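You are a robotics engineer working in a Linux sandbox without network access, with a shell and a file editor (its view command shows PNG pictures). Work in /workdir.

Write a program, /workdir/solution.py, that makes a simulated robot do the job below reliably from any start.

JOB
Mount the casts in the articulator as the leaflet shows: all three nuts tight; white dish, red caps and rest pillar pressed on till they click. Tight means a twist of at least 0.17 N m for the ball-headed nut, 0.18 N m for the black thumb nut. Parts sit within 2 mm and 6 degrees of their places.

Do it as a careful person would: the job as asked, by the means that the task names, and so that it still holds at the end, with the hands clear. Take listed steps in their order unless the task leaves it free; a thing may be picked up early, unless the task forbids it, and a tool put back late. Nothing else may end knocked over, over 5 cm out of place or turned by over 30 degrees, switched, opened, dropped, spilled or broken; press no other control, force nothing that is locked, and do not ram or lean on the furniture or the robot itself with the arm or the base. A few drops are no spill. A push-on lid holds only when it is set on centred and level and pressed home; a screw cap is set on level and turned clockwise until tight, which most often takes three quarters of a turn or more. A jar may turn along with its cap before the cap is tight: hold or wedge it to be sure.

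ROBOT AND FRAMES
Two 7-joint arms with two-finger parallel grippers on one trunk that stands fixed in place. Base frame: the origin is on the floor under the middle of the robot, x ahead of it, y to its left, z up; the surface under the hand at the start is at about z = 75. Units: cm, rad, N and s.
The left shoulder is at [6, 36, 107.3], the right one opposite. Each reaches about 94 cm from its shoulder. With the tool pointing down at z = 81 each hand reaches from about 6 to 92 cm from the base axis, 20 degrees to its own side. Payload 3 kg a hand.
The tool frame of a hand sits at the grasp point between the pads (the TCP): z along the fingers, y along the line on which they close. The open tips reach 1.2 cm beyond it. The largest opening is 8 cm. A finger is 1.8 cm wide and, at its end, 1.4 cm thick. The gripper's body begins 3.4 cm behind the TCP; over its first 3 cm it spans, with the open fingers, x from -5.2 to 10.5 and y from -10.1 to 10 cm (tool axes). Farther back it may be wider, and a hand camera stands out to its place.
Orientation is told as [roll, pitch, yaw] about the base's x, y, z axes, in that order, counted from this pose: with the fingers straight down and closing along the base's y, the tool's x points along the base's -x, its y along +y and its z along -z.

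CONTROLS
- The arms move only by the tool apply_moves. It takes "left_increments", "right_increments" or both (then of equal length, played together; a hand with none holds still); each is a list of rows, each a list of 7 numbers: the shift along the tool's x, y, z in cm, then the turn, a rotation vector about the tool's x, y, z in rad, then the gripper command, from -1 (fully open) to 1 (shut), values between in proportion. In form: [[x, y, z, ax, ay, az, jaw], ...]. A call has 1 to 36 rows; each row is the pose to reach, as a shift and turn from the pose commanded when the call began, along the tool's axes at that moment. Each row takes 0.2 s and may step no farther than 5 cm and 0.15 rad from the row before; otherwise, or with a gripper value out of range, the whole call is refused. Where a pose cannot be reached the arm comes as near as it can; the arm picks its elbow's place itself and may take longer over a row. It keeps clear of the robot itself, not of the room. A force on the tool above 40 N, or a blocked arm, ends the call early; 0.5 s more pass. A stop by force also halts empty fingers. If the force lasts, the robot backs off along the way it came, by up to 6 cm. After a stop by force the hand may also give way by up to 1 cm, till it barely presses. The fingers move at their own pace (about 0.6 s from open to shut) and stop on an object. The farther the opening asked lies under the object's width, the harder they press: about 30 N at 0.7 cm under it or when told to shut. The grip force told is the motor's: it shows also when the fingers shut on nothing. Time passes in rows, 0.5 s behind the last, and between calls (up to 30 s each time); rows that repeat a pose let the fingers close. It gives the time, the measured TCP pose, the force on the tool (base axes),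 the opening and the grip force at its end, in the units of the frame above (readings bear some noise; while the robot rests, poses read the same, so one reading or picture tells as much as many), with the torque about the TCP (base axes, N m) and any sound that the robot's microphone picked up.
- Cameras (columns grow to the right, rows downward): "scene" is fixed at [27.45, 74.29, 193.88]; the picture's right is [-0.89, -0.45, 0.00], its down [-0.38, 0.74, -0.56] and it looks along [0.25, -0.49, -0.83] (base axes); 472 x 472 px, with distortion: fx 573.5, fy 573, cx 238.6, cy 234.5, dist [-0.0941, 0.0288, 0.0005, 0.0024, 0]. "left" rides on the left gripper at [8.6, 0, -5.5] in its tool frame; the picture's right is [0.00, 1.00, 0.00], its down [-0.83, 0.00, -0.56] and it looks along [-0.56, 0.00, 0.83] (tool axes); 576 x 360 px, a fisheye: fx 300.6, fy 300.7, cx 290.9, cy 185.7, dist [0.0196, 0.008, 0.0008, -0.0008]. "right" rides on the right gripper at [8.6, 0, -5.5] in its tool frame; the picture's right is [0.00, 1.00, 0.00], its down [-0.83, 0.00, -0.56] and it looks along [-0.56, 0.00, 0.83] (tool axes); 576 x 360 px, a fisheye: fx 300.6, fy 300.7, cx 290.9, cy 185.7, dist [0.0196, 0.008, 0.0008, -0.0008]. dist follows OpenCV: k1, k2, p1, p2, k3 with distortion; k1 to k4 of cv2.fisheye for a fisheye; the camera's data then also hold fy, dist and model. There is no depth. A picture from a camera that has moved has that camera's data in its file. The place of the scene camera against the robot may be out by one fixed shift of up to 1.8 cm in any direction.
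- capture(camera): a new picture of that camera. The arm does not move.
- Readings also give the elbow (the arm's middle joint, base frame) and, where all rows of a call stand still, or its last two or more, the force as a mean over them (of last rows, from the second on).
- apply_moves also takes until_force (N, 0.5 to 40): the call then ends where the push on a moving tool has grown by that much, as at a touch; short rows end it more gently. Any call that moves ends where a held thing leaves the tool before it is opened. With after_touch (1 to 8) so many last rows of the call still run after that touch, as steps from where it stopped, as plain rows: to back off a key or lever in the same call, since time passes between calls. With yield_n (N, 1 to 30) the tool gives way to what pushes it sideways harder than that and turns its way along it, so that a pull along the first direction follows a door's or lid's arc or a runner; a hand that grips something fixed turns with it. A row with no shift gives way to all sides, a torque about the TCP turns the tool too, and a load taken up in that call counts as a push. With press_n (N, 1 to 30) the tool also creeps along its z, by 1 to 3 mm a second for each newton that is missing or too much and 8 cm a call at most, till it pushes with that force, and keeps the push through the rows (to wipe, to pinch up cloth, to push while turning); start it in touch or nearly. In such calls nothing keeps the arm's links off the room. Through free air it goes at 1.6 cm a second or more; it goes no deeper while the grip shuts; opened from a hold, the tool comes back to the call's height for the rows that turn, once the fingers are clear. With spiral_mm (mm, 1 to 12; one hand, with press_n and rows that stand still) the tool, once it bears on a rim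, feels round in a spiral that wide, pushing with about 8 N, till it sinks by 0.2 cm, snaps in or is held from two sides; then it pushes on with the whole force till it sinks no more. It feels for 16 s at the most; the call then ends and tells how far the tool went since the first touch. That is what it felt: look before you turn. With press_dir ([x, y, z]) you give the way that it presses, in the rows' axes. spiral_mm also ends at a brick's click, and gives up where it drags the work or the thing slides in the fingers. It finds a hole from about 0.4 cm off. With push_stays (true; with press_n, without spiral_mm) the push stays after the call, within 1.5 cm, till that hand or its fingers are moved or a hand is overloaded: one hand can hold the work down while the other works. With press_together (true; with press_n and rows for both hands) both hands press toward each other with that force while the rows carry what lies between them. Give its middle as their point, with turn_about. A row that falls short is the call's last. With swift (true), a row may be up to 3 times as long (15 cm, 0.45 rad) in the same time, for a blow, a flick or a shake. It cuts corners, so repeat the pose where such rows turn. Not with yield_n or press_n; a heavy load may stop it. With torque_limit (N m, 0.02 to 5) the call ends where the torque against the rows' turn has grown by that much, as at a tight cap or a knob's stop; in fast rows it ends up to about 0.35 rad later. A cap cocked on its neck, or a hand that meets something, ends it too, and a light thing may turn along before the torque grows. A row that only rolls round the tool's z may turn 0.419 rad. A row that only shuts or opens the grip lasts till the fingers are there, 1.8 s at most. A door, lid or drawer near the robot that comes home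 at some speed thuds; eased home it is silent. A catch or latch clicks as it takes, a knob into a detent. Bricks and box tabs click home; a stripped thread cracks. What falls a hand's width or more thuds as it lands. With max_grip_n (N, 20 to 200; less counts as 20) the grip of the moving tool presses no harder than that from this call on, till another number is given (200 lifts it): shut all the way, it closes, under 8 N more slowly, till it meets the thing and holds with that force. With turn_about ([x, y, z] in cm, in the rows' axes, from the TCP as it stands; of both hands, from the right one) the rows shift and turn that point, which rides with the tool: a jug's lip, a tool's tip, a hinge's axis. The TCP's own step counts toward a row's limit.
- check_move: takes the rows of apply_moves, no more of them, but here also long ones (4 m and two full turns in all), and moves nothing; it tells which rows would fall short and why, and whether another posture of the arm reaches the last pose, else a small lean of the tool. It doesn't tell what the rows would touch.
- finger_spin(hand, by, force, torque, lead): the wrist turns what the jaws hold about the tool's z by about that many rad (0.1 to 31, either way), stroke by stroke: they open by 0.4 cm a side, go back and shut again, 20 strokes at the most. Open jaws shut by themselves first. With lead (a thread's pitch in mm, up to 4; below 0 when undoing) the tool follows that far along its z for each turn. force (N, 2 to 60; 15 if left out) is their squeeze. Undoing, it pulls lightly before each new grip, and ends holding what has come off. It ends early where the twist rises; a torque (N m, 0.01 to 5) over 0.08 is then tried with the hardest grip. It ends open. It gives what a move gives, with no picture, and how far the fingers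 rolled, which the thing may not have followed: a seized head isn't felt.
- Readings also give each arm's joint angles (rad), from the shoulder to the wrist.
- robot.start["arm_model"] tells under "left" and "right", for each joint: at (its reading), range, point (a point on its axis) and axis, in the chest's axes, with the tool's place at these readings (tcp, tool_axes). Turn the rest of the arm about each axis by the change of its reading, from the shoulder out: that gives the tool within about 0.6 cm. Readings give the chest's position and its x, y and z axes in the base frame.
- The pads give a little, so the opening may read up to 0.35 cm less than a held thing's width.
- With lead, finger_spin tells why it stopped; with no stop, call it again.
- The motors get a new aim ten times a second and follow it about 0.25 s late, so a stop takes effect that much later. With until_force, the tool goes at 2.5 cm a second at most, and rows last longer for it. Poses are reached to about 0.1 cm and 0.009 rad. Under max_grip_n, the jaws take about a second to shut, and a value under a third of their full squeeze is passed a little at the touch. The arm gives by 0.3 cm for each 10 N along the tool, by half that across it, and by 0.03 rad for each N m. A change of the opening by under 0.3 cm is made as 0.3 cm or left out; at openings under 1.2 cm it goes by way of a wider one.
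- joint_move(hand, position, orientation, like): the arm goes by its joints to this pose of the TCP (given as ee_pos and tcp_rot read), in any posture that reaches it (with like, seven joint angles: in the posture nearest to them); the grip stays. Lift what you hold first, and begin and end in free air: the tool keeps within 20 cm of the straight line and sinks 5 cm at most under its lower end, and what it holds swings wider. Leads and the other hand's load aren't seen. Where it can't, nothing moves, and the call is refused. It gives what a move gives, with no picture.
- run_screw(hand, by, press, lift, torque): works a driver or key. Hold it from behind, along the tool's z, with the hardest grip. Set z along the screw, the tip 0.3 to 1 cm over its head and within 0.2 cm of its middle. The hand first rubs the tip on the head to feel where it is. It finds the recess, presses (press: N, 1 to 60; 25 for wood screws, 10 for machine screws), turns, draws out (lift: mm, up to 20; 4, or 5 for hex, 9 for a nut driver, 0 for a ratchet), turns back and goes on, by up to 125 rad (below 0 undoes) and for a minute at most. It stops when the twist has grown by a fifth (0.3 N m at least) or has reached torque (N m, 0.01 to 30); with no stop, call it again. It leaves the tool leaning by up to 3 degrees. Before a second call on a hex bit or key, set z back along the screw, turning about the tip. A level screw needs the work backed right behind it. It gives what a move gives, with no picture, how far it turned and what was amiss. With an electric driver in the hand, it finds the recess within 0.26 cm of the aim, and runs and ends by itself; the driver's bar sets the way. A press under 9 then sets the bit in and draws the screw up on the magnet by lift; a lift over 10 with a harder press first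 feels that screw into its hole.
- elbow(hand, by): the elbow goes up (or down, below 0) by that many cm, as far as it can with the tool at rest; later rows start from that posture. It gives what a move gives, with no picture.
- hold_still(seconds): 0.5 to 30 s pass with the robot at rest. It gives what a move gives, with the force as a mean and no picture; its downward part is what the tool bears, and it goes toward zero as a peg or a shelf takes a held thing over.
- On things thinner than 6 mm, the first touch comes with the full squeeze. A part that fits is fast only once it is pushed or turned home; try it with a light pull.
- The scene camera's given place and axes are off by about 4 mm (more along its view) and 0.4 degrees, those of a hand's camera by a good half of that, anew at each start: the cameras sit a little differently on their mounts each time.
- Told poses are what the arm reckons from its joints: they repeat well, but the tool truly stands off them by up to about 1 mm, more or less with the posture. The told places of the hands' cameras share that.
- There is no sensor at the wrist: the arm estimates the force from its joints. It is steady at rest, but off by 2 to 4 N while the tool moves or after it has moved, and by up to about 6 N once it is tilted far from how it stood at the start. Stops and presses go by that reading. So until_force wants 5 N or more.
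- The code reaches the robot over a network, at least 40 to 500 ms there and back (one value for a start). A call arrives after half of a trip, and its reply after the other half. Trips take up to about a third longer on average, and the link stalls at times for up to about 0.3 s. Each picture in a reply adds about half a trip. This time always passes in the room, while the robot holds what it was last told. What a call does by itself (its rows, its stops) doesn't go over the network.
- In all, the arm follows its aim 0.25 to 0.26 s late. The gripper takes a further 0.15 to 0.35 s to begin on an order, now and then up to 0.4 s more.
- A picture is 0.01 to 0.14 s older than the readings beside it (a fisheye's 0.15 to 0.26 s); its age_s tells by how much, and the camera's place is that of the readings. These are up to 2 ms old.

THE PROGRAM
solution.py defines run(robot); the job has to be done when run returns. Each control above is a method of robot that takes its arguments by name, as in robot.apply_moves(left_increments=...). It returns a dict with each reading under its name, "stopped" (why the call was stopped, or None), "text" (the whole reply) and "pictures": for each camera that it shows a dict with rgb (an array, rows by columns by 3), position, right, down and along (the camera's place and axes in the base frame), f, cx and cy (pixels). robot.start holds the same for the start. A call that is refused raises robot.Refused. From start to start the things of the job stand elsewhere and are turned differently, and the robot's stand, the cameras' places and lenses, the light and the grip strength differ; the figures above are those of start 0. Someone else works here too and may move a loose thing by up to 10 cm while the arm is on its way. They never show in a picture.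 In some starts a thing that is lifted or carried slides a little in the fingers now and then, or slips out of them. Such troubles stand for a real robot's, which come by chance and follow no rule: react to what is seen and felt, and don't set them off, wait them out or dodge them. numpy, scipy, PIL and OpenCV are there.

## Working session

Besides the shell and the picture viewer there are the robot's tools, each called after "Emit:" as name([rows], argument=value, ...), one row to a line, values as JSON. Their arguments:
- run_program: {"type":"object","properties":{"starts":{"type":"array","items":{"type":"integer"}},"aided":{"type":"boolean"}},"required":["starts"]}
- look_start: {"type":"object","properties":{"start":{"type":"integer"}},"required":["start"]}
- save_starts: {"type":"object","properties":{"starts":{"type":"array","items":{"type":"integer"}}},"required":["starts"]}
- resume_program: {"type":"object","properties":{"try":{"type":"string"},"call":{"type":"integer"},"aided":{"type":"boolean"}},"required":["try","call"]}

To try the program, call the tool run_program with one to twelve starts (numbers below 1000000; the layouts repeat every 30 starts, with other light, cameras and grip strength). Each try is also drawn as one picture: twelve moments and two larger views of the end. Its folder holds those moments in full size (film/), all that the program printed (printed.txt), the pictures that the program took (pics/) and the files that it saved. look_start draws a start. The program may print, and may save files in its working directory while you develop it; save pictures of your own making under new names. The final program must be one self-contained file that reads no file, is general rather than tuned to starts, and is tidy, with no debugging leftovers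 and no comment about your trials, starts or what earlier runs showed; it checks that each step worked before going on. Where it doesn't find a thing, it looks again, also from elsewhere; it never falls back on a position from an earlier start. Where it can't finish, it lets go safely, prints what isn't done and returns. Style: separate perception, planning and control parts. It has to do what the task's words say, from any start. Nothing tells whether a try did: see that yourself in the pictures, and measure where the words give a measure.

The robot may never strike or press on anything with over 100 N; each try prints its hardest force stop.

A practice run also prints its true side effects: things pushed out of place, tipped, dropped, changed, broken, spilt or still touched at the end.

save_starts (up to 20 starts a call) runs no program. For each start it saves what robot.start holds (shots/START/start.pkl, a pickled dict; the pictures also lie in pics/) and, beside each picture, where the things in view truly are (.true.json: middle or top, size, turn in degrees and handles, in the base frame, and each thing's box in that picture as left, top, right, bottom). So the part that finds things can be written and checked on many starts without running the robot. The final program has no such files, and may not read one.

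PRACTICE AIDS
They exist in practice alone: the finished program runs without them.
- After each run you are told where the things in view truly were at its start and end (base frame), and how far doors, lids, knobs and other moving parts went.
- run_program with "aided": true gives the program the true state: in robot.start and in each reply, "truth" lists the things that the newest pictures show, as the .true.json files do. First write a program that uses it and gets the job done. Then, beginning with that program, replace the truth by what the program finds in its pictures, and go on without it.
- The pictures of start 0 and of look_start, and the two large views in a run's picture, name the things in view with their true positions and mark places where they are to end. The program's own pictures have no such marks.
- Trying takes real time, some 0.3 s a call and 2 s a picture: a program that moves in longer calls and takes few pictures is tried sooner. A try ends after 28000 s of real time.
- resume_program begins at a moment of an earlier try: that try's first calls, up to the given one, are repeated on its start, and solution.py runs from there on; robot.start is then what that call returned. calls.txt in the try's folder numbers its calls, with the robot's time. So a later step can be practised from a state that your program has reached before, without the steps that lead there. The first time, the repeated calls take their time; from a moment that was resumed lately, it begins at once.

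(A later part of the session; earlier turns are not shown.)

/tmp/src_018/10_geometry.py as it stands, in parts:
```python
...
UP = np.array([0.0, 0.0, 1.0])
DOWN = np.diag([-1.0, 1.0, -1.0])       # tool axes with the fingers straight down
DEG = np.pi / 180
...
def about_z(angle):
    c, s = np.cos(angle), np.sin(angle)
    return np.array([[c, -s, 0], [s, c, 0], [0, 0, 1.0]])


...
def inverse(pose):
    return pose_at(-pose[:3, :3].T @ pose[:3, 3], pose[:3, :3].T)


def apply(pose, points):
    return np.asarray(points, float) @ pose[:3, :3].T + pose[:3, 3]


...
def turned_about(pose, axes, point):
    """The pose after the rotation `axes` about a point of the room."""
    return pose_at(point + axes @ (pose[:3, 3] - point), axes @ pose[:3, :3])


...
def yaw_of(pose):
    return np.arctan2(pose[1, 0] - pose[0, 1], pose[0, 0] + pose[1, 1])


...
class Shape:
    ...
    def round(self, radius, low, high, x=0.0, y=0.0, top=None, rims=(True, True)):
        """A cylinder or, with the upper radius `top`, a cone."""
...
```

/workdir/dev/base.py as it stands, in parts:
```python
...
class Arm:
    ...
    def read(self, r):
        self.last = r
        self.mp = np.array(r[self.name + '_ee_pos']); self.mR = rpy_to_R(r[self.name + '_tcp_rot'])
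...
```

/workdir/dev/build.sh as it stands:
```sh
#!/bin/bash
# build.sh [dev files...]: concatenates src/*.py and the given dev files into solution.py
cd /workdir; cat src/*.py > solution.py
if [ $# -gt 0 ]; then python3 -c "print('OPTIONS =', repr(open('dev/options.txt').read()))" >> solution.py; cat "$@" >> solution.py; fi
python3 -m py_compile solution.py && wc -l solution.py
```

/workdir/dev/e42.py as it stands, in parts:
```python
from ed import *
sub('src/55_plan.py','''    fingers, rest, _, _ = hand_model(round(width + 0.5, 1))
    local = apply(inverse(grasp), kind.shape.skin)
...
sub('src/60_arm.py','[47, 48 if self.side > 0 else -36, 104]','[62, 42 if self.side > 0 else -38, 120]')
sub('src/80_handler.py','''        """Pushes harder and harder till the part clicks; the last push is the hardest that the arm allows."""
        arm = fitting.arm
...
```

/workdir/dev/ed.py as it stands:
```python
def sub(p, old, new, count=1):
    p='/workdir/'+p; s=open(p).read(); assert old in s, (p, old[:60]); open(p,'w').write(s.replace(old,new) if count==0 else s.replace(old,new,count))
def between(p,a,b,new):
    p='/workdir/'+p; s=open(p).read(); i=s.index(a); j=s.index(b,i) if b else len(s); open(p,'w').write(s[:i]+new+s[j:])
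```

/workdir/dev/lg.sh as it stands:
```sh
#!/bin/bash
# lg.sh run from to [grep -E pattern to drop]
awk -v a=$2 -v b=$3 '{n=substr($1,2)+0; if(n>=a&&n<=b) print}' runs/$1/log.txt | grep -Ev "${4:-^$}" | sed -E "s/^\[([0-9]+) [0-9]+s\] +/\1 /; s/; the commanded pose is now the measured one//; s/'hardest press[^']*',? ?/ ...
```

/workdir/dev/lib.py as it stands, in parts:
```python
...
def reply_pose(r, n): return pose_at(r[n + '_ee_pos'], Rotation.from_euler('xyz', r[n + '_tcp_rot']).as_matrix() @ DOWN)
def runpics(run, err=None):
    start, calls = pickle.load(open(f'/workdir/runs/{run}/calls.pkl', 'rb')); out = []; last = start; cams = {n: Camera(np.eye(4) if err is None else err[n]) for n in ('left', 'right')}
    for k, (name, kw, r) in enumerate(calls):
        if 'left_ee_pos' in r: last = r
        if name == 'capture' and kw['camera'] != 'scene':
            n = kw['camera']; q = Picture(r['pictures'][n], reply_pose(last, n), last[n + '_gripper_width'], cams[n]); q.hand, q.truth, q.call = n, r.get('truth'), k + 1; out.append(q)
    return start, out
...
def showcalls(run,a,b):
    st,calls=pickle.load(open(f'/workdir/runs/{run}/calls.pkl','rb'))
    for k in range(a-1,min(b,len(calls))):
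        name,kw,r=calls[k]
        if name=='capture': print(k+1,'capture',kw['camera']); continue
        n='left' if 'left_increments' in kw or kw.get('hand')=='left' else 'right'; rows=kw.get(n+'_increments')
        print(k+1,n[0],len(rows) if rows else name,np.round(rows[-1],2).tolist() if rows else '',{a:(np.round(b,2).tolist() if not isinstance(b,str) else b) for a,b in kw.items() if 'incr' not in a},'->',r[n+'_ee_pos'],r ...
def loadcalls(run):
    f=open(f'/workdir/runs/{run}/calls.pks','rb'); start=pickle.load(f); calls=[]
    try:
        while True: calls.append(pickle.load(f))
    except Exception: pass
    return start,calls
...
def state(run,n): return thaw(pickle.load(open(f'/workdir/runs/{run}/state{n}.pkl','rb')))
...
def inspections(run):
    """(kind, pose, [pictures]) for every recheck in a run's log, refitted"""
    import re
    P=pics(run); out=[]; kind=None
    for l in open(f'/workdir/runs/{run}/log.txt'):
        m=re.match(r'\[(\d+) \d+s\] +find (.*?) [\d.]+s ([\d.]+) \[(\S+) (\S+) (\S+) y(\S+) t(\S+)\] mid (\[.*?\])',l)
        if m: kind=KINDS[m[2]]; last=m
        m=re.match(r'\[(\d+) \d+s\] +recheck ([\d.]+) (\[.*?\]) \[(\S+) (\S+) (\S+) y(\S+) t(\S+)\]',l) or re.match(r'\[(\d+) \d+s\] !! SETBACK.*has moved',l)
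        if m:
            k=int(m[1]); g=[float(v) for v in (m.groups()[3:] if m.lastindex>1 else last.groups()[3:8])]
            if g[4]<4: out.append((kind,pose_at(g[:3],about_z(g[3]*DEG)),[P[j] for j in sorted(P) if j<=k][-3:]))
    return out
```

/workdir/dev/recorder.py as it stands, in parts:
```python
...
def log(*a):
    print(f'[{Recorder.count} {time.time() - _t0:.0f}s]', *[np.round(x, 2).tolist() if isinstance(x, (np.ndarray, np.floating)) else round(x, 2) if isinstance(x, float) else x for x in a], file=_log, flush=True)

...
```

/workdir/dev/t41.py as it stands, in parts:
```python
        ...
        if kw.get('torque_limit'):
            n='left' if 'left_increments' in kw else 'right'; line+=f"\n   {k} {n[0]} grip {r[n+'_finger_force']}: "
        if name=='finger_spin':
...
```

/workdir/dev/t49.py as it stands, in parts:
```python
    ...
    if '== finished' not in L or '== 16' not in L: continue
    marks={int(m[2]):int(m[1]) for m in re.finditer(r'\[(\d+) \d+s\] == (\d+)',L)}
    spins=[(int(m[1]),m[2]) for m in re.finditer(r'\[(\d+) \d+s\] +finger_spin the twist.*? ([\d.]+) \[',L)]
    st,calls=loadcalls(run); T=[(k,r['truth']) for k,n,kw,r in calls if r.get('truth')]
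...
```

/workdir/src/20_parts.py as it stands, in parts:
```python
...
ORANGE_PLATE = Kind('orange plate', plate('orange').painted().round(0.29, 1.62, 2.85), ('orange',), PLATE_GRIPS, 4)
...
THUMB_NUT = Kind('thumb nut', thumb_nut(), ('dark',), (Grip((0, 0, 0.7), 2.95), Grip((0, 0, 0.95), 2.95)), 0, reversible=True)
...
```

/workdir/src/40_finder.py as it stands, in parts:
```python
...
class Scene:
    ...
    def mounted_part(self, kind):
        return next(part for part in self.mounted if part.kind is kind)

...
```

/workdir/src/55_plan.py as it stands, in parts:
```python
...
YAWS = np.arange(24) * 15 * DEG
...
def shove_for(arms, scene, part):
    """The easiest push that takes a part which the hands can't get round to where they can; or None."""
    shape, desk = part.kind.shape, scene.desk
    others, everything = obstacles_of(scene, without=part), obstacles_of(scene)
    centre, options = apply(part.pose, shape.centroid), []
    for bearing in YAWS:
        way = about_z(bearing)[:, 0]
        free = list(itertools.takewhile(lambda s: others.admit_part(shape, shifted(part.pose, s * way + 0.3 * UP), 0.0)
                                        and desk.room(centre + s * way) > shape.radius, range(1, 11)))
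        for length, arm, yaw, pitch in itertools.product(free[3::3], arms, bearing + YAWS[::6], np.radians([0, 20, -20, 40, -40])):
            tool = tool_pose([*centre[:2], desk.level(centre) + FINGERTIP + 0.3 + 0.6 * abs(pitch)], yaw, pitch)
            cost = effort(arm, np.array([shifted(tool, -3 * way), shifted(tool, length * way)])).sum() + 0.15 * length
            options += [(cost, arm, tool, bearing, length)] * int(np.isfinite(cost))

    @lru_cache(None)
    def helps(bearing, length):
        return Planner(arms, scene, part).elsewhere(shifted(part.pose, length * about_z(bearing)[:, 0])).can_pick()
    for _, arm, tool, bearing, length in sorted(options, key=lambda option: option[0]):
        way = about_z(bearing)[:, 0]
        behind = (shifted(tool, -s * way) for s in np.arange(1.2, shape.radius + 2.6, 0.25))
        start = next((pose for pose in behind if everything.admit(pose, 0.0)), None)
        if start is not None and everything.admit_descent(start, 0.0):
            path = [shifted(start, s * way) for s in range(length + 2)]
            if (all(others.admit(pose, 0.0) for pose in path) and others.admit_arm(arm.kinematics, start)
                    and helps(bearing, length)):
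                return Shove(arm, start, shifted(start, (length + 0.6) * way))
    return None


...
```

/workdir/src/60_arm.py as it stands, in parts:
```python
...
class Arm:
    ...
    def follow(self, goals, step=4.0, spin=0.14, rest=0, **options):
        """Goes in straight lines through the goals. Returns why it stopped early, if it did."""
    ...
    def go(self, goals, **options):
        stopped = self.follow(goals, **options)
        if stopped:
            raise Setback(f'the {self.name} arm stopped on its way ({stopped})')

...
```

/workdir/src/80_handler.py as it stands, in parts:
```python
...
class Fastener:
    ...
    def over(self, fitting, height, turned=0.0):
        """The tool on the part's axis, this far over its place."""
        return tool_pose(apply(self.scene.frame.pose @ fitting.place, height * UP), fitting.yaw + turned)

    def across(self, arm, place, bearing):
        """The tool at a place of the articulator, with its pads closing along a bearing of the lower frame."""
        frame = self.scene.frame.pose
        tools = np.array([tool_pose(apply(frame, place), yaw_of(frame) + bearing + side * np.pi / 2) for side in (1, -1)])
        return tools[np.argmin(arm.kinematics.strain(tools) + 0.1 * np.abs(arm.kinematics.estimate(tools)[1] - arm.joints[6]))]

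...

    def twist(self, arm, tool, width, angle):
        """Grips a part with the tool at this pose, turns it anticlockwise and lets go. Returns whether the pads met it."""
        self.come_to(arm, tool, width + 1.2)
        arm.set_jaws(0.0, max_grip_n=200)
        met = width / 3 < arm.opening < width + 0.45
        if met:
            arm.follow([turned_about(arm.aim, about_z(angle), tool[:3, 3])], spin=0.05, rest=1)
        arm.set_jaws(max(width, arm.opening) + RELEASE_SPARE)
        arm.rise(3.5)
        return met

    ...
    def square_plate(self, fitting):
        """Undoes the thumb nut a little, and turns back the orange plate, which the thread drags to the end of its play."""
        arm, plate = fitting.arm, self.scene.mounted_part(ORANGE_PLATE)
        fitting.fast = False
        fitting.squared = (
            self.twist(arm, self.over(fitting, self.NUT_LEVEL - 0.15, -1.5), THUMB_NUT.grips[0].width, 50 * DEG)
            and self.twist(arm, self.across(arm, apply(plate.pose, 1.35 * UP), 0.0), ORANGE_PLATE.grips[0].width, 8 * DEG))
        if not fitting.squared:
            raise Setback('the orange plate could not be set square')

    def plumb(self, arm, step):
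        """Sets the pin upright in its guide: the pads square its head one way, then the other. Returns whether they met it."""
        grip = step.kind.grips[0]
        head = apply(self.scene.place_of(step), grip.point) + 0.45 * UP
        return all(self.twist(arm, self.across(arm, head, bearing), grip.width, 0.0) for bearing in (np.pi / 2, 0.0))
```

```bash
cd /workdir/dev; export OMP_NUM_THREADS=1 OPENBLAS_NUM_THREADS=1; cat > t50.py <<'E'
from lib import *
import re
for run in sys.argv[1:]:
    L=open(f'/workdir/runs/{run}/log.txt').read()
    marks={int(m[2]):int(m[1]) for m in re.finditer(r'\[(\d+) \d+s\] == (\d+)',L)}
    s=[int(m[1]) for m in re.finditer(r'\[(\d+) \d+s\] +finger_spin the twist.*? ([\d.]+) \[',L) if marks[13]<int(m[1])<=marks[14]]
    st,calls=loadcalls(run); F=state(run,14).frame.pose; print(run)
    for k,name,kw,r in calls:
        if s[0]+4<k<=s[-1] and name!='capture':
            h='left' if 'left_increments' in kw or kw.get('hand')=='left' else 'right'; p=inverse(F)@reply_pose(r,h)
            if p[2,3]<14.5: print(' ',k,h[0],p[:3,3].round(2),'yaw %.1f'%(yaw_of(p[:3,:3]@DOWN.T)/DEG),'w',r[h+'_gripper_width'],'F',r[h+'_force'],'Mz',r[h+'_moment'][2],r[h+'_finger_force'])
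E
python3 t50.py 026_start128 025_start92 026_start131 025_start108
```

```text
026_start128
  454 r [-0.08  0.05 13.92] yaw 138.7 w 4.16 F [-0.6, -1.2, -1.4] Mz 0.12 0.0
  455 r [-0.08  0.04 13.94] yaw 138.8 w 2.86 F [-0.3, -1.4, -1.6] Mz 0.05 23.0
  456 r [-0.05  0.02 13.95] yaw -171.0 w 2.86 F [0.0, 0.6, -1.3] Mz 0.07 22.9
  457 r [-0.05  0.02 13.95] yaw -171.0 w 3.86 F [-0.1, 0.8, -1.3] Mz 0.06 0.0
  460 r [-0.12  0.18 11.62] yaw -90.6 w 6.36 F [-1.3, -0.5, -1.1] Mz 0.06 0.1
  461 r [-0.09  0.18 11.65] yaw -90.8 w 5.13 F [-1.3, 0.0, -1.3] Mz 0.08 23.1
  462 r [-0.11  0.17 11.64] yaw -82.6 w 5.13 F [-1.0, 0.2, -0.6] Mz -0.01 22.8
  463 r [-0.11  0.17 11.64] yaw -82.6 w 6.14 F [-1.2, 0.1, -0.9] Mz -0.02 0.1
  466 r [-1.000e-02  5.000e-02  1.406e+01] yaw -135.2 w 4.13 F [-1.8, 0.0, -1.9] Mz 0.14 0.0
  467 r [-6.000e-02  1.000e-02  1.406e+01] yaw -135.2 w 4.13 F [-0.9, -0.3, -1.3] Mz 0.08 0.1
  468 r [-0.07  0.03 14.11] yaw -125.1 w 4.46 F [-1.4, 0.2, -1.9] Mz 0.0 0.0
025_start92
  491 r [-0.02 -0.03 13.95] yaw 153.6 w 4.16 F [0.7, 0.2, 0.1] Mz 0.08 0.0
  492 r [-1.000e-02 -2.000e-02  1.395e+01] yaw 153.6 w 2.87 F [1.4, -0.7, 1.1] Mz 0.04 43.1
  493 r [-0.   -0.04 13.96] yaw -156.6 w 2.87 F [1.1, -1.5, -0.1] Mz 0.0 43.2
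  494 r [-0.   -0.04 13.96] yaw -156.6 w 3.88 F [0.7, -1.4, -0.2] Mz -0.01 0.0
  497 r [-0.11 -0.09 11.61] yaw -90.0 w 6.37 F [0.7, 1.0, 1.1] Mz 0.22 0.2
  498 r [-0.07 -0.08 11.64] yaw -90.0 w 5.1 F [0.7, 0.8, 1.8] Mz 0.2 43.0
  499 r [-0.12 -0.05 11.64] yaw -81.9 w 5.09 F [2.5, 0.3, 1.3] Mz 0.02 43.0
  500 r [-0.12 -0.05 11.64] yaw -81.9 w 6.1 F [2.0, 0.3, 0.2] Mz 0.0 0.0
  503 r [ 0.03 -0.06 14.07] yaw -120.2 w 4.19 F [2.2, -1.0, 1.3] Mz 0.17 0.1
  504 r [ 0.03 -0.06 14.08] yaw -120.2 w 4.19 F [2.2, -1.0, 1.3] Mz 0.17 0.1
  505 r [5.000e-02 1.000e-02 1.409e+01] yaw -107.1 w 4.46 F [1.4, -0.5, 0.3] Mz -0.17 0.1
026_start131
  384 r [ 1.000e-02 -1.000e-02  1.398e+01] yaw 153.4 w 4.16 F [1.6, 0.0, 0.9] Mz 0.03 0.1
  385 r [ 1.000e-02 -1.000e-02  1.399e+01] yaw 153.3 w 2.86 F [1.9, 0.1, 1.2] Mz 0.02 24.4
  386 r [ 0.   -0.06 14.  ] yaw -156.9 w 2.86 F [-0.8, -1.9, -0.2] Mz -0.11 24.2
  387 r [ 0.   -0.06 14.  ] yaw -156.9 w 3.85 F [-0.8, -1.8, -0.2] Mz -0.13 0.0
  390 r [-0.07  0.02 11.67] yaw -90.3 w 6.34 F [0.0, -1.4, 0.2] Mz -0.09 0.1
  391 r [-0.06  0.03 11.68] yaw -90.4 w 5.1 F [0.2, -1.5, 1.5] Mz -0.05 24.1
  392 r [-0.06  0.05 11.68] yaw -82.1 w 5.1 F [-0.6, -1.7, 2.7] Mz -0.07 23.9
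  393 r [-0.06  0.05 11.68] yaw -82.1 w 6.08 F [-0.4, 0.0, 0.7] Mz -0.03 0.2
  396 r [-0.02 -0.07 14.09] yaw -121.0 w 4.19 F [0.3, -1.3, 0.0] Mz -0.11 0.1
  397 r [ 0.09 -0.   14.12] yaw -121.0 w 4.19 F [0.3, -1.1, -0.3] Mz -0.09 0.0
  398 r [ 0.04  0.06 14.14] yaw -104.7 w 4.47 F [1.0, -0.3, 0.8] Mz 0.15 0.1
025_start108
  423 r [ 0.04  0.11 13.95] yaw -161.6 w 4.16 F [1.2, 1.5, 1.3] Mz 0.23 0.0
  424 r [ 0.05  0.11 13.95] yaw -161.6 w 2.83 F [1.1, 1.4, 1.3] Mz 0.23 42.2
  425 r [ 0.02  0.09 13.95] yaw -111.9 w 2.83 F [0.6, 1.4, 0.9] Mz 0.11 42.5
  426 r [ 0.02  0.09 13.95] yaw -111.9 w 3.83 F [0.6, 1.3, 0.5] Mz 0.12 0.1
  429 r [ 0.18  0.1  11.55] yaw -89.9 w 6.43 F [0.6, 1.1, 1.6] Mz 0.16 0.0
  430 r [ 0.13 -0.03 11.65] yaw -90.4 w 6.43 F [1.1, -0.1, 1.0] Mz 0.1 0.0
  431 r [ 0.15  0.09 11.7 ] yaw -89.9 w 6.43 F [1.4, 0.2, 1.3] Mz 0.21 0.1
  432 r [ 0.12  0.07 11.69] yaw -89.8 w 5.05 F [1.3, 1.5, 3.5] Mz 0.08 42.1
  433 r [ 0.16  0.07 11.69] yaw -82.0 w 5.05 F [0.0, 2.9, 5.2] Mz 0.18 41.7
  434 r [ 0.16  0.06 11.69] yaw -82.0 w 6.05 F [1.2, 1.2, 1.7] Mz 0.15 0.2
  437 r [ 0.05  0.07 14.09] yaw -75.8 w 4.16 F [1.6, 1.5, 0.7] Mz 0.17 0.0
  438 r [ 0.05  0.07 14.11] yaw -75.8 w 4.16 F [0.5, 1.5, 0.1] Mz 0.07 0.2
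  439 r [1.000e-02 7.000e-02 1.412e+01] yaw -62.4 w 4.46 F [1.7, 2.0, 0.4] Mz 0.13 0.1
```

```bash
cd /workdir/dev; cat > e45.py <<'E'
from ed import *
sub('src/80_handler.py','''    def twist(self, arm, tool, width, angle):
        """Grips a part with the tool at this pose, turns it anticlockwise and lets go. Returns whether the pads met it."""
''','''    def twist(self, arm, tool, width, *angles):
        """Grips a part at this pose, turns it through these anticlockwise angles and lets go. Returns whether the pads met it."""
''')
sub('src/80_handler.py','''            arm.follow([turned_about(arm.aim, about_z(angle), tool[:3, 3])], spin=0.05, rest=1)
''','''            stations = [turned_about(arm.aim, about_z(angle), tool[:3, 3]) for angle in angles]
            for station in stations:
                arm.follow([station], spin=0.05, rest=1)
''')
sub('src/80_handler.py','''        """Undoes the thumb nut a little, and turns back the orange plate, which the thread drags to the end of its play."""
        arm, plate = fitting.arm, self.scene.mounted_part(ORANGE_PLATE)
        fitting.fast = False
        fitting.squared = (
            self.twist(arm, self.over(fitting, self.NUT_LEVEL - 0.15, -1.5), THUMB_NUT.grips[0].width, 50 * DEG)
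            and self.twist(arm, self.across(arm, apply(plate.pose, 1.35 * UP), 0.0), ORANGE_PLATE.grips[0].width, 8 * DEG))
''','''        """Undoes the thumb nut a little, and turns back the orange plate, which the thread drags to the end of its play.

        The nut may take the plate along as it comes loose, so the plate goes nearly to the other end and then a little back.
        """
        arm, plate = fitting.arm, apply(self.scene.mounted_part(ORANGE_PLATE).pose, 1.35 * UP)
        fitting.fast = False
        fitting.squared = (
            self.twist(arm, self.over(fitting, self.NUT_LEVEL - 0.15, -1.5), THUMB_NUT.grips[0].width, 50 * DEG)
            and self.twist(arm, self.across(arm, plate, 0.0), ORANGE_PLATE.grips[0].width, 11 * DEG, 7 * DEG))
''')
sub('src/80_handler.py','self.twist(arm, self.across(arm, head, bearing), grip.width, 0.0)','self.twist(arm, self.across(arm, head, bearing), grip.width)')
E
python3 e45.py; cd ..; W=200 dev/lg.sh 026_start122 295 345 'frame|hover|find' | head -40
```

```text
297 held 0.52 g-0.1 [-0.18,-0.01,0.42] [0.9,-12.6,-0.9] [([59.4,3.9,86],-80,16)] [59.5,3.95,85.91]
297 seat 0.54 n92 [0.02 -0.02 2.60 y-0 t0]
299 held 0.65 g-0 [0.25,0,0.69] [-0,17.5,0.1] [([59.7,3.8,82.8],-81,3)] [59.87,3.86,82.1]
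299 seat 0.58 n184 [0.02 0.00 2.60 y0.1 t0.1]
302 lower True [-0.2,-0.07,0.93] [0,-0.2,0.2] [0.05 -0.70 6.39 y0.2 t0.2] [-4.8,-3,1.4]
303 press 10 ['spiral_mm'] None [-0.03 -1.52 6.27 y0.1 t0.6] 82.46 [6.8,2.7,10.6] [0.43,-0.17,-0.19] ['the left tool went since the first touch: [-1.01,-0.18,-0.17]']
307 held 0.58 g-0.1 [-0.32,-0.03,-0.59] [0.4,-19.5,0.6] [([59.8,3.9,86.7],-81,20)] [59.8,3.92,86.56]
307 seat 0.70 n92 [-0.04 0.07 2.59 y1 t0.1]
309 held 0.58 g-0.1 [0.02,-0.03,0.03] [0.1,-1.3,0.2] [([59.9,4,82.9],-81,1)] [59.95,4.08,82.79]
309 seat 0.64 n184 [-0.04 0.09 2.59 y1.2 t0.1]
312 lower False [0,0.01,0.39] [0,-0.3,0.4] [-0.03 -0.25 5.85 y0.4 t0.3] [-1.3,0.4,7.2]
315 mounted 0.66 n173 g0 [-0.03 -0.27 6.06 y3.1 t6.9] meant [-0.03 -0.41 5.87 y0 t0] [([0.1,0.05,6.89],-76,8)]
319 mounted 0.69 n471 g-0.4 [-0.00 -0.06 6.12 y3.2 t6.7] meant [-0.03 -0.41 5.87 y0 t0] [([0.14,0.03,6.9],-76,8)]
319 !! SETBACK Setback('the wax bite is not home')
319 plan 0.0s left direct open 7.6 at [-0,1.36,0.9] lean 0.95 7.3 yaw 14.26 11.12
323 plan 0.0s left direct open 7.6 at [-0,1.3,1.39] lean 0.67 7.3 yaw 14.5 11.12
325 recheck 0.62 [60.39,4.16,81.61] [60.29 4.14 81.07 y-75.7 t8.2]
328 lower False [0,0.03,-0.01] [-0.1,-0,0]  [-1,-2.2,-0.9]
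330 picked 5.83 17.4 hold-plan [-0,0,0.01] [-0.1,0.1,-0]
332 held 0.62 g0.2 [0.02,-0.01,-0.01] [-0.4,0.6,-1.3] [([59.8,3.9,86.1],-77,1)] [59.88,4.09,85.86]
332 seat 0.69 n122 [-0.06 0.09 2.60 y1.9 t0]
334 held 0.63 g0.2 [0.04,-0.01,-0.01] [-0.3,1,-1] [([59.9,3.9,83],-78,1)] [59.94,4.1,82.81]
334 seat 0.63 n236 [-0.06 0.09 2.60 y2.1 t0]
337 lower False [0.05,-0.02,0.26] [0.1,-0,0.4] [-0.01 -0.37 5.73 y0.4 t0.1] [-2,0.2,4.4]
340 mounted 0.69 n234 g-0 [-0.01 -0.43 5.81 y1 t0.5] meant [-0.04 -0.41 5.87 y0 t0] [([0.14,-0.41,6.48],-78,0)]
340 == 9 blue cast t 868.9
340 plan 0.1s left direct open 6.8 at [-0.34,-0.09,4.05] lean 22.51 22.51 yaw 11.99 -63.65
344 plan 0.1s left direct open 6.8 at [-0.34,-0.09,4.05] lean 22.49 22.51 yaw 12.85 -63.65
```

```bash
cd /workdir; W=200 dev/lg.sh 026_start118 375 395 'frame|hover' | head; W=200 dev/lg.sh 026_start139 53 70 'frame|hover|scene' | head -12; W=200 dev/lg.sh 026_start116 365 392 'frame|hover|plan none' | head -20
```

```text
376 lower True [-0.04,-0.01,0.44] [-0.2,0.3,-0.1] [0.12 -6.32 2.86 y179.9 t0.4] [1.4,-1.6,2.3]
379 mounted 0.59 n144 g0 [0.19 -6.42 2.88 y180 t1.6] meant [0.07 -6.22 2.82 y180 t0] [([0.23,-6.22,9.19],171,1)]
379 == 13 thumb nut t 990.5
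379 plan 0.1s right direct open 4.75 at [0,0,1.5] lean 0.01 0.04 yaw 90.23 179.56
383 find thumb nut 1.5s 0.50 [56.52 -25.53 75.80 y-91.3 t0] mid [56.52,-25.53,76.44] 0.38 [([56.5,-25.7,76.4],98,0)]
383 plan 0.0s right direct open 4.75 at [0,0,1.5] lean 0.03 0.04 yaw 148.74 179.56
385 !! SETBACK Setback('the thumb nut has moved')
385 plan 0.1s right direct open 4.75 at [0,0,1.5] lean 0.03 0.04 yaw -1.26 179.56
389 find thumb nut 0.9s 0.45 [53.24 -29.98 75.80 y-90.2 t0] mid [53.24,-29.98,76.44] 5.53 [([53.2,-30,76.4],98,0)]
393 find thumb nut 0.9s 0.49 [53.21 -29.95 75.80 y-90.1 t0] mid [53.21,-29.95,76.44] 0.04 [([53.2,-30,76.4],98,0)]
53 site 0s [70.34 -4.33 75.15 y-80.7 t1] -> [59.95 -4.00 75.00 y-80.7 t0]
53 in the way 1s thumb nut
53 plan 0.2s right stop [57.45 15.10 75.80 y-75 t0]->[57.45 15.10 75.80 y-75 t0] open 4.75 at [0,0,1.5] lean 0.02 0 yaw 164.89 180.0
57 find thumb nut 0.7s 0.52 [57.35 -8.27 75.00 y-101.2 t0] mid [57.35,-8.27,75.64] 0.16 [([57.4,-8.4,75.6],-117,0)]
57 plan 0.1s right stop [57.45 15.10 75.80 y-75 t0]->[57.45 15.10 75.80 y-75 t0] open 4.75 at [0,0,1.5] lean 0.01 0 yaw 63.76 90.0
59 !! SETBACK Setback('the thumb nut has moved')
59 site 0s [70.34 -4.33 75.15 y-80.7 t1] -> [59.95 -4.00 75.00 y-80.7 t0]
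59 in the way 0s thumb nut
59 plan 0.1s right stop [57.45 15.10 75.80 y-75 t0]->[57.45 15.10 75.80 y-75 t0] open 4.75 at [0,0,1.5] lean 0.01 0 yaw 93.76 120.0
63 find thumb nut 0.8s 0.61 [57.87 0.07 75.00 y-98.2 t0] mid [57.87,0.07,75.64] 8.35 [([57.8,0,75.6],-102,0)]
67 find thumb nut 1.0s 0.52 [57.79 0.01 75.00 y-89.2 t0] mid [57.79,0.01,75.64] 0.1 [([57.8,0,75.6],-102,0)]
67 plan 0.1s right stop [57.45 15.10 75.80 y-75 t0]->[57.45 15.10 75.80 y-75 t0] open 4.75 at [0,0,1.5] lean 0.04 0 yaw -14.23 0.0
365 lower False [0.01,-0.01,-0.03] [-0.2,-0.2,0.2]  [-0.2,-2.1,-0.1]
367 STOP row 4: the held thing left the tool [67.55 -28.38 91.56 y113.7 t178.2]
367 !! SETBACK Setback('the right arm stopped on its way (row 4: the held thing left the tool)')
370 plan 0.3s right direct open 3.16 at [0,0.96,12.23] lean 50 37.5 yaw -0 -3.93
370 plan 1.4s right stop [44.35 -22.70 76.13 y-90 t82.5]->[44.31 -22.70 76.13 y-90 t87.5] open 2.06 at [-0,-0.3,11.84] lean 5 0 yaw 0 0.0
374 find pin 0.6s 0.10 [53.58 -21.33 75.80 y-90 t0] mid [53.58,-21.33,82.05] 16.75 []
374 find pin 0.6s 0.10 [53.58 -21.33 75.80 y-90 t0] mid [53.58,-21.33,82.05] 16.75 []
378 find pin 0.9s 0.55 [67.64 -28.69 75.81 y-99.1 t1.6] mid [67.62,-28.52,82.06] 5.65 [([67.7,-28.5,82.1],-79,2)]
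382 find pin 0.6s 0.58 [67.66 -28.59 75.87 y-91.9 t1.3] mid [67.6,-28.47,82.12] 0.09 [([67.7,-28.5,82.1],-79,2)]
382 plan 0.1s right direct open 3.16 at [0,0,12.1] lean 1.31 0.02 yaw -47.6 -3.93
384 recheck 0.58 [67.6,-28.5,82.1] [67.65 -28.69 75.86 y-152.3 t1.8]
387 lower False [-0.01,0.03,-0.05] [-0.1,-0.1,0.1]  [-1.2,-0.9,-0.3]
389 picked 1.31 31.3 hold-plan [-0.01,-0,-0.01] [0,0.1,-0.4]
391 held 0.86 g0.2 [0.03,0.03,-0.03] [-0.5,-0.7,-0] [([45.1,14.6,98.8],-36,0)] [45,14.63,98.86]
391 seat 0.70 n493 [-0.01 0.01 11.30 y0 t0]
```

```bash
cd /workdir; dev/build.sh; python3 -m pyflakes solution.py 2>&1 | head; awk 'length>130' solution.py | wc -l; awk 'length>132{print NR": "length}' solution.py; grep -n -i -E "open\(|pickle|truth|debug|todo|log\(|print\(|start [0-9]|run [0-9]|trial" solution.py | cut -c1-140; cat src/00_head.py; python3 - <<'E'
import ast,re
src=open('/workdir/solution.py').read(); t=ast.parse(src)
names=[n.name for n in ast.walk(t) if isinstance(n,(ast.FunctionDef,ast.ClassDef))]+[x.id for n in ast.walk(t) if isinstance(n,ast.Assign) for tg in n.targets for x in ast.walk(tg) if isinstance(x,ast.Name) and x.id.isupper()]
print([n for n in set(names) if len(re.findall(r'\b'+n+r'\b',src))<2])
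for n in t.body:
    if isinstance(n,(ast.Import,ast.ImportFrom)):
        for a in n.names:
            k=a.asname or a.name
            if len(re.findall(r'\b'+k+r'\b',src))<2: print('unused',k)
E
```

```text
2891 solution.py
python3.13: No module named pyflakes
4
1970: 135
2028: 133
600:    red, green, blue = np.moveaxis(np.log(rgb + 4), -1, 0)
601:    return np.stack([red - green, blue - green, np.log(rgb.mean(-1) + 4)], -1)
2710:                print(f'Trying again: {reason}.')
2729:                print(f'The {arm.name} arm is not parked: {setback}.')
2886:        print('The casts are mounted.')
2889:        print(f'Stopped: {failure}. Not done: {", ".join(left) or "setting the pin plumb"}.')
"""Mounts two dental casts in an articulator, in the twelve steps of its leaflet."""

import copy
import itertools
from contextlib import suppress
from dataclasses import dataclass, field, replace
from functools import cached_property, lru_cache

import cv2
import numpy as np
from scipy import ndimage
from scipy.interpolate import CubicSpline
from scipy.linalg import block_diag
from scipy.spatial import ConvexHull, KDTree
from scipy.spatial.transform import Rotation
[]
```

```bash
cd /workdir; cat src/40_finder.py
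```

```text
# =============================================================================
# Perception: the parts
# =============================================================================

TRUSTED = 0.2       # the rating from which a part counts as seen
FITTING = 0.3       # the score from which a fit counts as right


def flipped(kind, pose):
    """The part upside down in the same place."""
    return turned_about(pose, turn(np.pi * pose[:3, 0]), apply(pose, kind.shape.middle))


def steadied(kind, pose):
    """The same pose of a round part, turned about its own axis so that its x is level."""
    if kind.reversible and pose[2, 2] < -0.1:
        pose = flipped(kind, pose)
    if kind.symmetry or np.hypot(pose[2, 0], pose[2, 1]) < 0.02:
        return pose
    return pose @ pose_at([0, 0, 0], about_z(np.arctan2(-pose[2, 0], pose[2, 1])))


def at_rest(kind, pose):
    """The pose after the least turn about the part's middle that makes it lie stable."""
    ups = []
    for rest in kind.rests:
        spins = (np.arange(kind.symmetry) * 2 * np.pi / kind.symmetry if kind.symmetry
                 else [np.arctan2(*pose[2, 1::-1]) - np.arctan2(*rest[2, 1::-1])])
        ups += [pose[:3, :3] @ about_z(spin) @ rest[2, :3] for spin in spins]
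    return turned_about(pose, turn_between(max(ups, key=lambda up: up[2]), UP), apply(pose, kind.shape.middle))


def squared(pose, z):
    """The pose made upright, at this height."""
    return pose_at([*pose[:2, 3], z], about_z(yaw_of(pose)))


@dataclass(eq=False)
class Part:
    kind: Kind
    pose: np.ndarray
    rating: float = 0.0     # how well the pictures bear it out, from 0 to 1

    @property
    def middle(self):
        return apply(self.pose, self.kind.shape.middle)

    @property
    def blocker(self):
        return self.kind.shape, self.pose

    @property
    def in_holder(self):
        return self.kind.slender and tilt_of(self.pose) < 0.5

    def update(self, found):
        """Takes over a new finding if that can be trusted, and tells whether it did."""
        if found is None or found.rating < TRUSTED:
            return False
        self.pose, self.rating = steadied(self.kind, found.pose), found.rating
        return True


def colour_agreement(kind, pose, pictures, masks):
    """How well the part's colours fill its outline in the pictures, and end with it."""
    shape = kind.shape
    coats = [kind.colours] * len(shape.paints) if kind.polished and abs(pose[2, 2]) < 0.7 else shape.paints
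    paints = sorted(set(coats))
    colours = {name for paint in paints for name in paint} - {'mirror'}
    filled, areas, spill = np.zeros(len(paints)), np.zeros(len(paints)), np.zeros(2)
    for picture, mask in zip(pictures, masks):
        eye = apply(inverse(pose), picture.eye)
        order = np.argsort([-abs(body[:, 2].mean() - eye[2]) for body in shape.bodies])
        polygons = [picture.outline(apply(pose, shape.bodies[k])) for k in order]
        if any(polygon is None for polygon in polygons):
            continue
        scale = picture.focal[0] / np.linalg.norm(eye - shape.middle)
        corners = np.vstack(polygons)[:, 0]
        low = np.maximum(corners.min(0) - int(scale), 0)
        window = np.s_[low[1]:max(0, corners[:, 1].max() + int(scale)), low[0]:max(0, corners[:, 0].max() + int(scale))]
        seen = mask[window]
        if min(seen.shape) < 2:
            continue
        labels = np.zeros(seen.shape, np.uint8)
        for k, polygon in zip(order, polygons):
            cv2.fillConvexPoly(labels, polygon - low, 1 + paints.index(coats[k]))
        for k, paint in enumerate(paints):
            if paint:
                inside = seen * cv2.erode(np.uint8(labels == k + 1), None)
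                filled[k] += (inside * picture.share(paint, window)).sum()
                areas[k] += inside.sum()
        away = cv2.distanceTransform(np.uint8(labels == 0), cv2.DIST_L2, 3)
        around = seen * (away > 1.5 + 0.05 * scale) * (away < 2.5 + 0.4 * scale)
        spill += (around * picture.share(colours, window)).sum(), around.sum()
    return np.average(filled / (areas + 8), weights=np.sqrt(areas) + 1e-6) * (1 - spill[0] / (spill[1] + 10)) ** 2


def shows_hollow(kind, pose, pictures):
    """Whether the pictures show the shaded inner wall of the part's hollow, within its bright red rim."""
    shades = []
    for picture in pictures if kind.hollow else ():
        eye = apply(inverse(pose), picture.eye)
        bearings = np.arctan2(-eye[1], -eye[0]) + np.linspace(-0.8, 0.8, 9)
        far_side = np.stack([np.cos(bearings), np.sin(bearings)], 1)
        arcs = [at_height((kind.hollow + 0.12 * (z == 0)) * far_side, z) for z in (0.0, 0.15, 0.25, 0.35)]
        pixels = picture.project(apply(pose, arcs))
        if 0.25 < -unit(eye)[2] < 0.96 and picture.sample(picture.clear, pixels).min() > 0.99:
            rim, *wall = np.median(picture.sample(picture.smooth, pixels), 1) + 4
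            if rim[0] > 1.6 * rim[1]:
                shades.append(min(shade[0] for shade in wall) / rim[0])
    return bool(shades) and np.mean(shades) < 0.62


def best_views(pictures, shape, pose, count):
    """The numbers of the pictures that show most of the shape, and largest."""
    points = apply(pose, shape.filling[:40])
    worth = [p.sample(p.clear, p.project(points)).mean() ** 2 / np.linalg.norm(points[0] - p.eye) for p in pictures]
    return [k for k in np.argsort(worth)[::-1][:count] if worth[k] > 0.4 * max(worth)]


def yaws_of(kind, rest):
    """The turns about the vertical that have to be told apart for a part that lies like this."""
    symmetry = kind.symmetry if abs(rest[2, 2]) > 0.99 else 1
    count = int(np.clip(8 * kind.shape.radius, 16, 36)) // symmetry if symmetry else 1
    return np.arange(count) * 2 * np.pi / (count * max(symmetry, 1))


class Finder:
    """Looks for loose parts in a set of pictures, leaving out what is known to be something else."""

    def __init__(self, pictures, desk, known=(), around=None):
        self.pictures, self.desk = pictures, desk
        whole = (desk.front - 4, desk.right - 4), (desk.front + 66, desk.left + 4)
        self.bounds = whole if around is None else (around[:2] - 18, around[:2] + 18)
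        self.known, self.views = [], {}
        self.masks = [picture.clear for picture in pictures]
        for part in known:
            self.take(part)

    def take(self, part):
        self.known.append(part)
        self.masks = [p.without(mask, part.kind.shape.bodies, part.pose) for p, mask in zip(self.pictures, self.masks)]

    def placed(self, rest, place, yaw):
        return pose_at([*place[:2], self.desk.level(place)], about_z(yaw)) @ rest

    def depth(self, kind, pose):
        """How deep the part would be sunk into the desk; below 0 if it would hover."""
        corners = apply(pose, kind.shape.corners)
        return np.max(np.where(self.desk.inside_mats(corners) > 0.8, MAT_Z, TABLE_Z) - corners[:, 2])

    def guesses(self, kind, rest, count):
        """The places and turns at which the part's outline, seen from above, best fits its colours."""
        shape = kind.shape
        bodies = [apply(rest, body) for body, paint in zip(shape.bodies, shape.paints)
                  if rest[2, 2] < 0.9 or (paint and set(paint) <= set(kind.colours))]
        low, top = np.vstack(bodies)[:, 2].min(), np.vstack(bodies)[:, 2].max()
        z = round(2 * (TABLE_Z + 0.5 + top - min(0.4 * (top - low), 0.9))) / 2
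        if z not in self.views:
            self.views[z] = PlanView(self.pictures, z, *self.bounds)
        view, yaws, scores = self.views[z], yaws_of(kind, rest), []
        share, seen = view.share(kind.colours, self.masks)
        for yaw in yaws:
            outlines = [(body @ about_z(yaw).T)[:, :2] for body in bodies]
            ring = view.stencil(outlines, 1.3) - view.stencil(outlines, 0.5)
            scores.append(view.mean_under(share, seen, view.stencil(outlines)) - view.mean_under(share, seen, ring, 0.2))
        places = view.place(*np.indices(share.shape))
        score, yaw = np.max(scores, 0) * (self.desk.room(places) > 0.8), yaws[np.argmax(scores, 0)]
        found = []
        for _ in range(count):
            cell = np.unravel_index(score.argmax(), score.shape)
            if score[cell] < 0.12:
                break
            found.append(self.placed(rest, places[cell], yaw[cell]))
            score[np.linalg.norm(places - places[cell], axis=-1) < 0.6 * min(shape.radius, 5)] = 0
        return found

    def _views_of(self, kind, pose):
        chosen = best_views(self.pictures, kind.shape, pose, 3)
        return [self.pictures[k] for k in chosen], [self.masks[k] for k in chosen]

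    def judge(self, kind, guess, lean=0.15):
        """The part that results when the guess is fitted to the pictures."""
        pictures, masks = self._views_of(kind, guess)
        part = Part(kind, guess)
        if not pictures:
            return part
        near = [other.blocker for other in self.known if np.linalg.norm(other.middle - part.middle) < 16]
        distance = np.linalg.norm(part.middle - pictures[0].eye)
        schedule = COARSE + FINE[1:] if distance < 25 else SURVEY
        lean = min(lean, 0.015) if part.in_holder else lean
        fit = fit_shape(kind.shape, guess, pictures, belief([1.0, 1.0, 0.3], [lean, lean, 0.3]), near, schedule, limit=200)
        middle = apply(fit.pose, kind.shape.middle)[None]
        if any(shape.solids.distance(apply(inverse(pose), middle))[0] < 0.2 for shape, pose in near):
            return part
        upside_down = fit.pose[2, 2] < -0.7 and not kind.reversible
        odds = 1.0 if not upside_down else 1.7 if shows_hollow(kind, fit.pose, pictures) else 0.85
        odds *= 1.25 if kind.polished and part.in_holder else 1.0
        odds /= 1 + (max(self.depth(kind, fit.pose) - 0.015 * distance, 0) / 0.5) ** 2
        rating = odds * fit.score * colour_agreement(kind, fit.pose, pictures, masks) * min(1.0, 2 * fit.seen)
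        return Part(kind, fit.pose, rating)

    def likeliest(self, kind, poses, count):
        return sorted(poses, key=lambda pose: -colour_agreement(kind, pose, *self._views_of(kind, pose)))[:count]

    def variants(self, part, rests):
        """Other poses that the part might have at about its place."""
        kind, poses = part.kind, []
        for rest in rests:
            poses += self.likeliest(kind, [self.placed(rest, part.middle, yaw) for yaw in yaws_of(kind, rest)], 2)
        if kind.symmetry == 1:
            poses += self.likeliest(kind, [part.pose @ pose_at([0, 0, 0], about_z(yaw)) for yaw in yaws_of(kind, rests[0])], 3)
        return poses + self.leanings(part, poses[0])

    def leanings(self, part, pose):
        """The pose tipped to four sides, if the part may lie on the edge of a mat."""
        radius = part.kind.shape.radius
        if part.kind.slender or abs(self.desk.inside_mats(part.middle)) > radius:
            return []
        return [turned_about(pose, turn([*axis, 0]), part.middle) for axis in circle(min(0.45, 0.7 / radius), sides=4)]

    def flat_rivals(self, part):
        """For a part that seems to lie askew: what results if it is taken to lie flat, a little to each side."""
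        flat = at_rest(part.kind, part.pose)
        if gap_between(flat, part.pose)[1] < 0.05:
            return []
        return [self.judge(part.kind, shifted(flat, [x, y, self.depth(part.kind, flat)]), 0.01) for x, y in circle(0.45, sides=4)]

    def levelled(self, part):
        """The part lying quite flat, if it does so within what the pictures can tell, and not sunk into the desk."""
        flat = at_rest(part.kind, part.pose)
        if gap_between(flat, part.pose)[1] < 0.1 / part.kind.shape.radius:
            part = self.judge(part.kind, flat, 0.003)
        return Part(part.kind, shifted(part.pose, max(self.depth(part.kind, part.pose), 0) * UP), part.rating)

    def right_way_round(self, part):
        """A lying part, turned end for end if its ends then fit better."""
        kind = part.kind
        if kind.ends is None or part.in_holder:
            return part
        pictures = self._views_of(kind, part.pose)[0]
        ways = part, self.judge(kind, flipped(kind, part.pose))
        best = max(ways, key=lambda way: fit_shape(kind.ends, way.pose, pictures, belief(0.03, 0.005)).score)
        return Part(kind, best.pose, part.rating)

    def find(self, kind, expected=None, thorough=False):
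        """The best candidate for a part of this kind, or None."""
        rests = kind.rests if thorough or kind.shape.radius < 2.5 else kind.rests[:1]
        poses = [pose for rest in rests for pose in self.likeliest(kind, self.guesses(kind, rest, 12), 3)]
        poses += [] if expected is None else [expected]
        if not poses:
            return None
        parts = sorted((self.judge(kind, pose) for pose in poses), key=lambda part: -part.rating)
        rivals = [part for part in parts if np.linalg.norm(part.middle - parts[0].middle) > 2
                  and part.rating > 0.5 * parts[0].rating]
        parts += [self.judge(kind, pose) for part in parts[:1] + rivals[:1] for pose in self.variants(part, rests)]
        best = max(parts, key=lambda part: part.rating)
        parts += [self.judge(kind, pose) for pose in [best.pose] + self.leanings(best, best.pose)]
        best = self.right_way_round(max(parts, key=lambda part: part.rating))
        return self.levelled(max([best] + self.flat_rivals(best), key=lambda part: part.rating))


@dataclass
class Scene:
    """What is known of the desk and of all the parts."""
    desk: Desk
    frame: Part
    loose: list = field(default_factory=list)
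    mounted: list = field(default_factory=list)     # parts, with their poses in the lower frame's axes
    holders: list = field(default_factory=list)     # poses of the holders of slender parts
    site: np.ndarray = None                         # where the lower frame is to stand

    def articulator(self):
        return [self.frame] + [Part(part.kind, self.frame.pose @ part.pose, 1.0) for part in self.mounted]

    def others(self, part=None):
        return [other for other in self.articulator() + self.loose if other is not part]

    def assembly(self):
        """The lower frame with all that is mounted on it, as one shape."""
        shape = Shape().add(LOWER.shape, np.eye(4))
        for part in self.mounted:
            shape.add(part.kind.shape, part.pose)
        return shape

    def mount(self, part, place):
        self.loose.remove(part)
        self.mounted.append(Part(part.kind, place))

    def unmount(self, kind):
        """Counts a mounted part as loose again, and as not seen."""
        part = self.mounted_part(kind)
        self.mounted.remove(part)
        self.loose.append(Part(kind, self.frame.pose @ part.pose))

    def mounted_part(self, kind):
        return next(part for part in self.mounted if part.kind is kind)

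    def seat_of(self, step):
        """The mounted part that guides this step's part; None for the lower frame."""
        seats = [part for part in self.mounted if part.kind is step.seat]
        return min(seats, key=lambda part: abs(part.pose[0, 3] - step.place[0]), default=None)

    def place_of(self, step):
        """Where this step's part belongs, in the lower frame's axes, as its seat truly stands."""
        seat = self.seat_of(step)
        if seat is None:
            return pose_at(step.place)
        meant = min((other.place for other in LEAFLET if other.kind is seat.kind), key=lambda p: abs(p[0] - step.place[0]))
        return pose_at([*apply(seat.pose, np.subtract(step.place, meant))[:2], step.place[2]])


def find_scene(pictures):
    """The desk and all the parts as the pictures show them, or None. A part that doesn't show has the rating 0."""
    desk = find_desk(pictures)
    if desk is None:
        return None
    finder, parts = Finder(pictures, desk), []
    for kind in sorted([LOWER] + [step.kind for step in LEAFLET], key=lambda kind: -ConvexHull(kind.shape.corners).volume):
        parts.append(Part(kind, np.eye(4)))
        if parts[-1].update(finder.find(kind)):
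            finder.take(parts[-1])
    return Scene(desk, parts[0], parts[1:], holders=[part.pose for part in parts if part.in_holder])


def fit_articulator(scene, pictures, guess):
    """The pose of the lower frame with all that is on it."""
    return fit_shape(scene.assembly(), guess, pictures, belief([0.5, 0.5, 0.08], [0.002, 0.002, 0.05]),
                     schedule=COARSE + FINE[1:], anchor=squared(guess, TABLE_Z), limit=800)


def find_articulator(scene, pictures):
    """The same, when it may stand anywhere near."""
    guesses = Finder(pictures, scene.desk, around=scene.frame.middle).guesses(LOWER, LOWER.rests[0], 3)
    guesses += [pose_at(guess[:3, 3], scene.frame.pose[:3, :3]) for guess in guesses] + [scene.frame.pose]
    poses = [squared(shifted(guess, [x, y, 0]), TABLE_Z) for guess in guesses for x, y in [(0, 0), *circle(0.9, sides=4)]]
    return max((fit_articulator(scene, pictures, pose) for pose in poses), key=lambda fit: fit.score * min(1.0, 3 * fit.seen))


def fit_seat(scene, seat, pictures):
    """Where a mounted part stands within its play."""
    others = [(part.kind.shape, scene.frame.pose @ part.pose) for part in scene.mounted if part is not seat]
    return fit_shape(seat.kind.shape, scene.frame.pose @ seat.pose, pictures, belief([0.06, 0.06, 0.01], [0.002, 0.002, 0.02]),
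                     [scene.frame.blocker, *others])


def fit_mounted(scene, step, place, pictures):
    """The fit of a part that has been put at this place, or has stuck over it; both are in the lower frame's axes."""
    blockers, prior = [part.blocker for part in scene.articulator()], belief([0.3, 0.3, 0.2], [0.05, 0.05, 0.1])
    home, *stuck = (fit_shape(step.kind.shape, scene.frame.pose @ shifted(place, lift * UP), pictures, prior, blockers,
                              COARSE + FINE[1:]) for lift in min(step.entry, 1.5) * np.array([0, 0.5, 1]))
    best = max(stuck, key=lambda fit: fit.score)
    fit = best if best.score > home.score + 0.04 else home
    return replace(fit, pose=inverse(scene.frame.pose) @ fit.pose)


def offset_from(kind, fit, place):
    """How far the part's middle lies beside its place, and how far over it."""
    off = apply(fit.pose, kind.shape.middle) - apply(place, kind.shape.middle)
    return np.hypot(*off[:2]), off[2]


def sits_right(kind, fit, place):
    aside, height = offset_from(kind, fit, place)
    return fit.score > FITTING and aside < 0.33 and -0.45 < height < 0.27 and tilt_of(fit.pose) < 6 * DEG


def fit_held(kind, hold, picture):
    """The pose of a part in the fingers. It is taken to be `hold`, in the tool's axes, unless it has clearly slid."""
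    tool = picture.tool
    snug = fit_shape(kind.shape, tool @ hold, [picture], belief([0.1, 0.04, 0.06], [0.015, 0.04, 0.03], tool[:3, :3]),
                     schedule=COARSE[1:] + FINE)
    slides = [pose_at([x, 0, z], about_y(pitch)) for (x, z), pitch in
              itertools.product(((0, 0), (0, 0.5), (0, -0.4), (0.5, 0), (-0.5, 0)), (0, -0.22, 0.22))]
    loose = belief([0.3, 0.04, 0.4], [0.015, 0.2, 0.03], tool[:3, :3])
    slid = max((fit_shape(kind.shape, tool @ slide @ hold, [picture], loose, schedule=COARSE + FINE[1:], anchor=tool @ hold,
                          limit=200) for slide in slides), key=lambda fit: fit.score)
    return slid if slid.score > snug.score + 0.1 else snug
```

```bash
cd /workdir; sed -n '1970p;2028p' solution.py; cd dev; cat > e46.py <<'E'
from ed import *
sub('src/55_plan.py','''        for length, arm, yaw, pitch in itertools.product(free[3::3], arms, bearing + YAWS[::6], np.radians([0, 20, -20, 40, -40])):
''','''        for length, arm, yaw, pitch in itertools.product(free[3::3], arms, bearing + YAWS[::6], pitches):
''')
sub('src/55_plan.py','''    centre, options = apply(part.pose, shape.centroid), []
''','''    centre, pitches, options = apply(part.pose, shape.centroid), np.radians([0, 20, -20, 40, -40]), []
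''')
E
python3 e46.py; cd ..; dev/build.sh; awk 'length>130{print NR": "$0}' solution.py
```

```text
    probes = [pose_at(place, about_z(np.pi / 2) @ DOWN) for place in ((-HINGE_X, HINGE_Y, 12), (HINGE_X, HINGE_Y, 12), (0, NOSE_Y, 4))]
                hidden = sum(other.kind.shape.solids.hide(apply(inverse(other.pose), probes), apply(inverse(other.pose), eye)).mean()
2891 solution.py
1461:                   + (np.maximum(28 - stretch, 0) / 4) ** 2 + (np.maximum(0.25 - bend, 0) / 0.18) ** 2 + np.maximum(0.8 - spare, 0))
1970:     probes = [pose_at(place, about_z(np.pi / 2) @ DOWN) for place in ((-HINGE_X, HINGE_Y, 12), (HINGE_X, HINGE_Y, 12), (0, NOSE_Y, 4))]
2028:                 hidden = sum(other.kind.shape.solids.hide(apply(inverse(other.pose), probes), apply(inverse(other.pose), eye)).mean()
```

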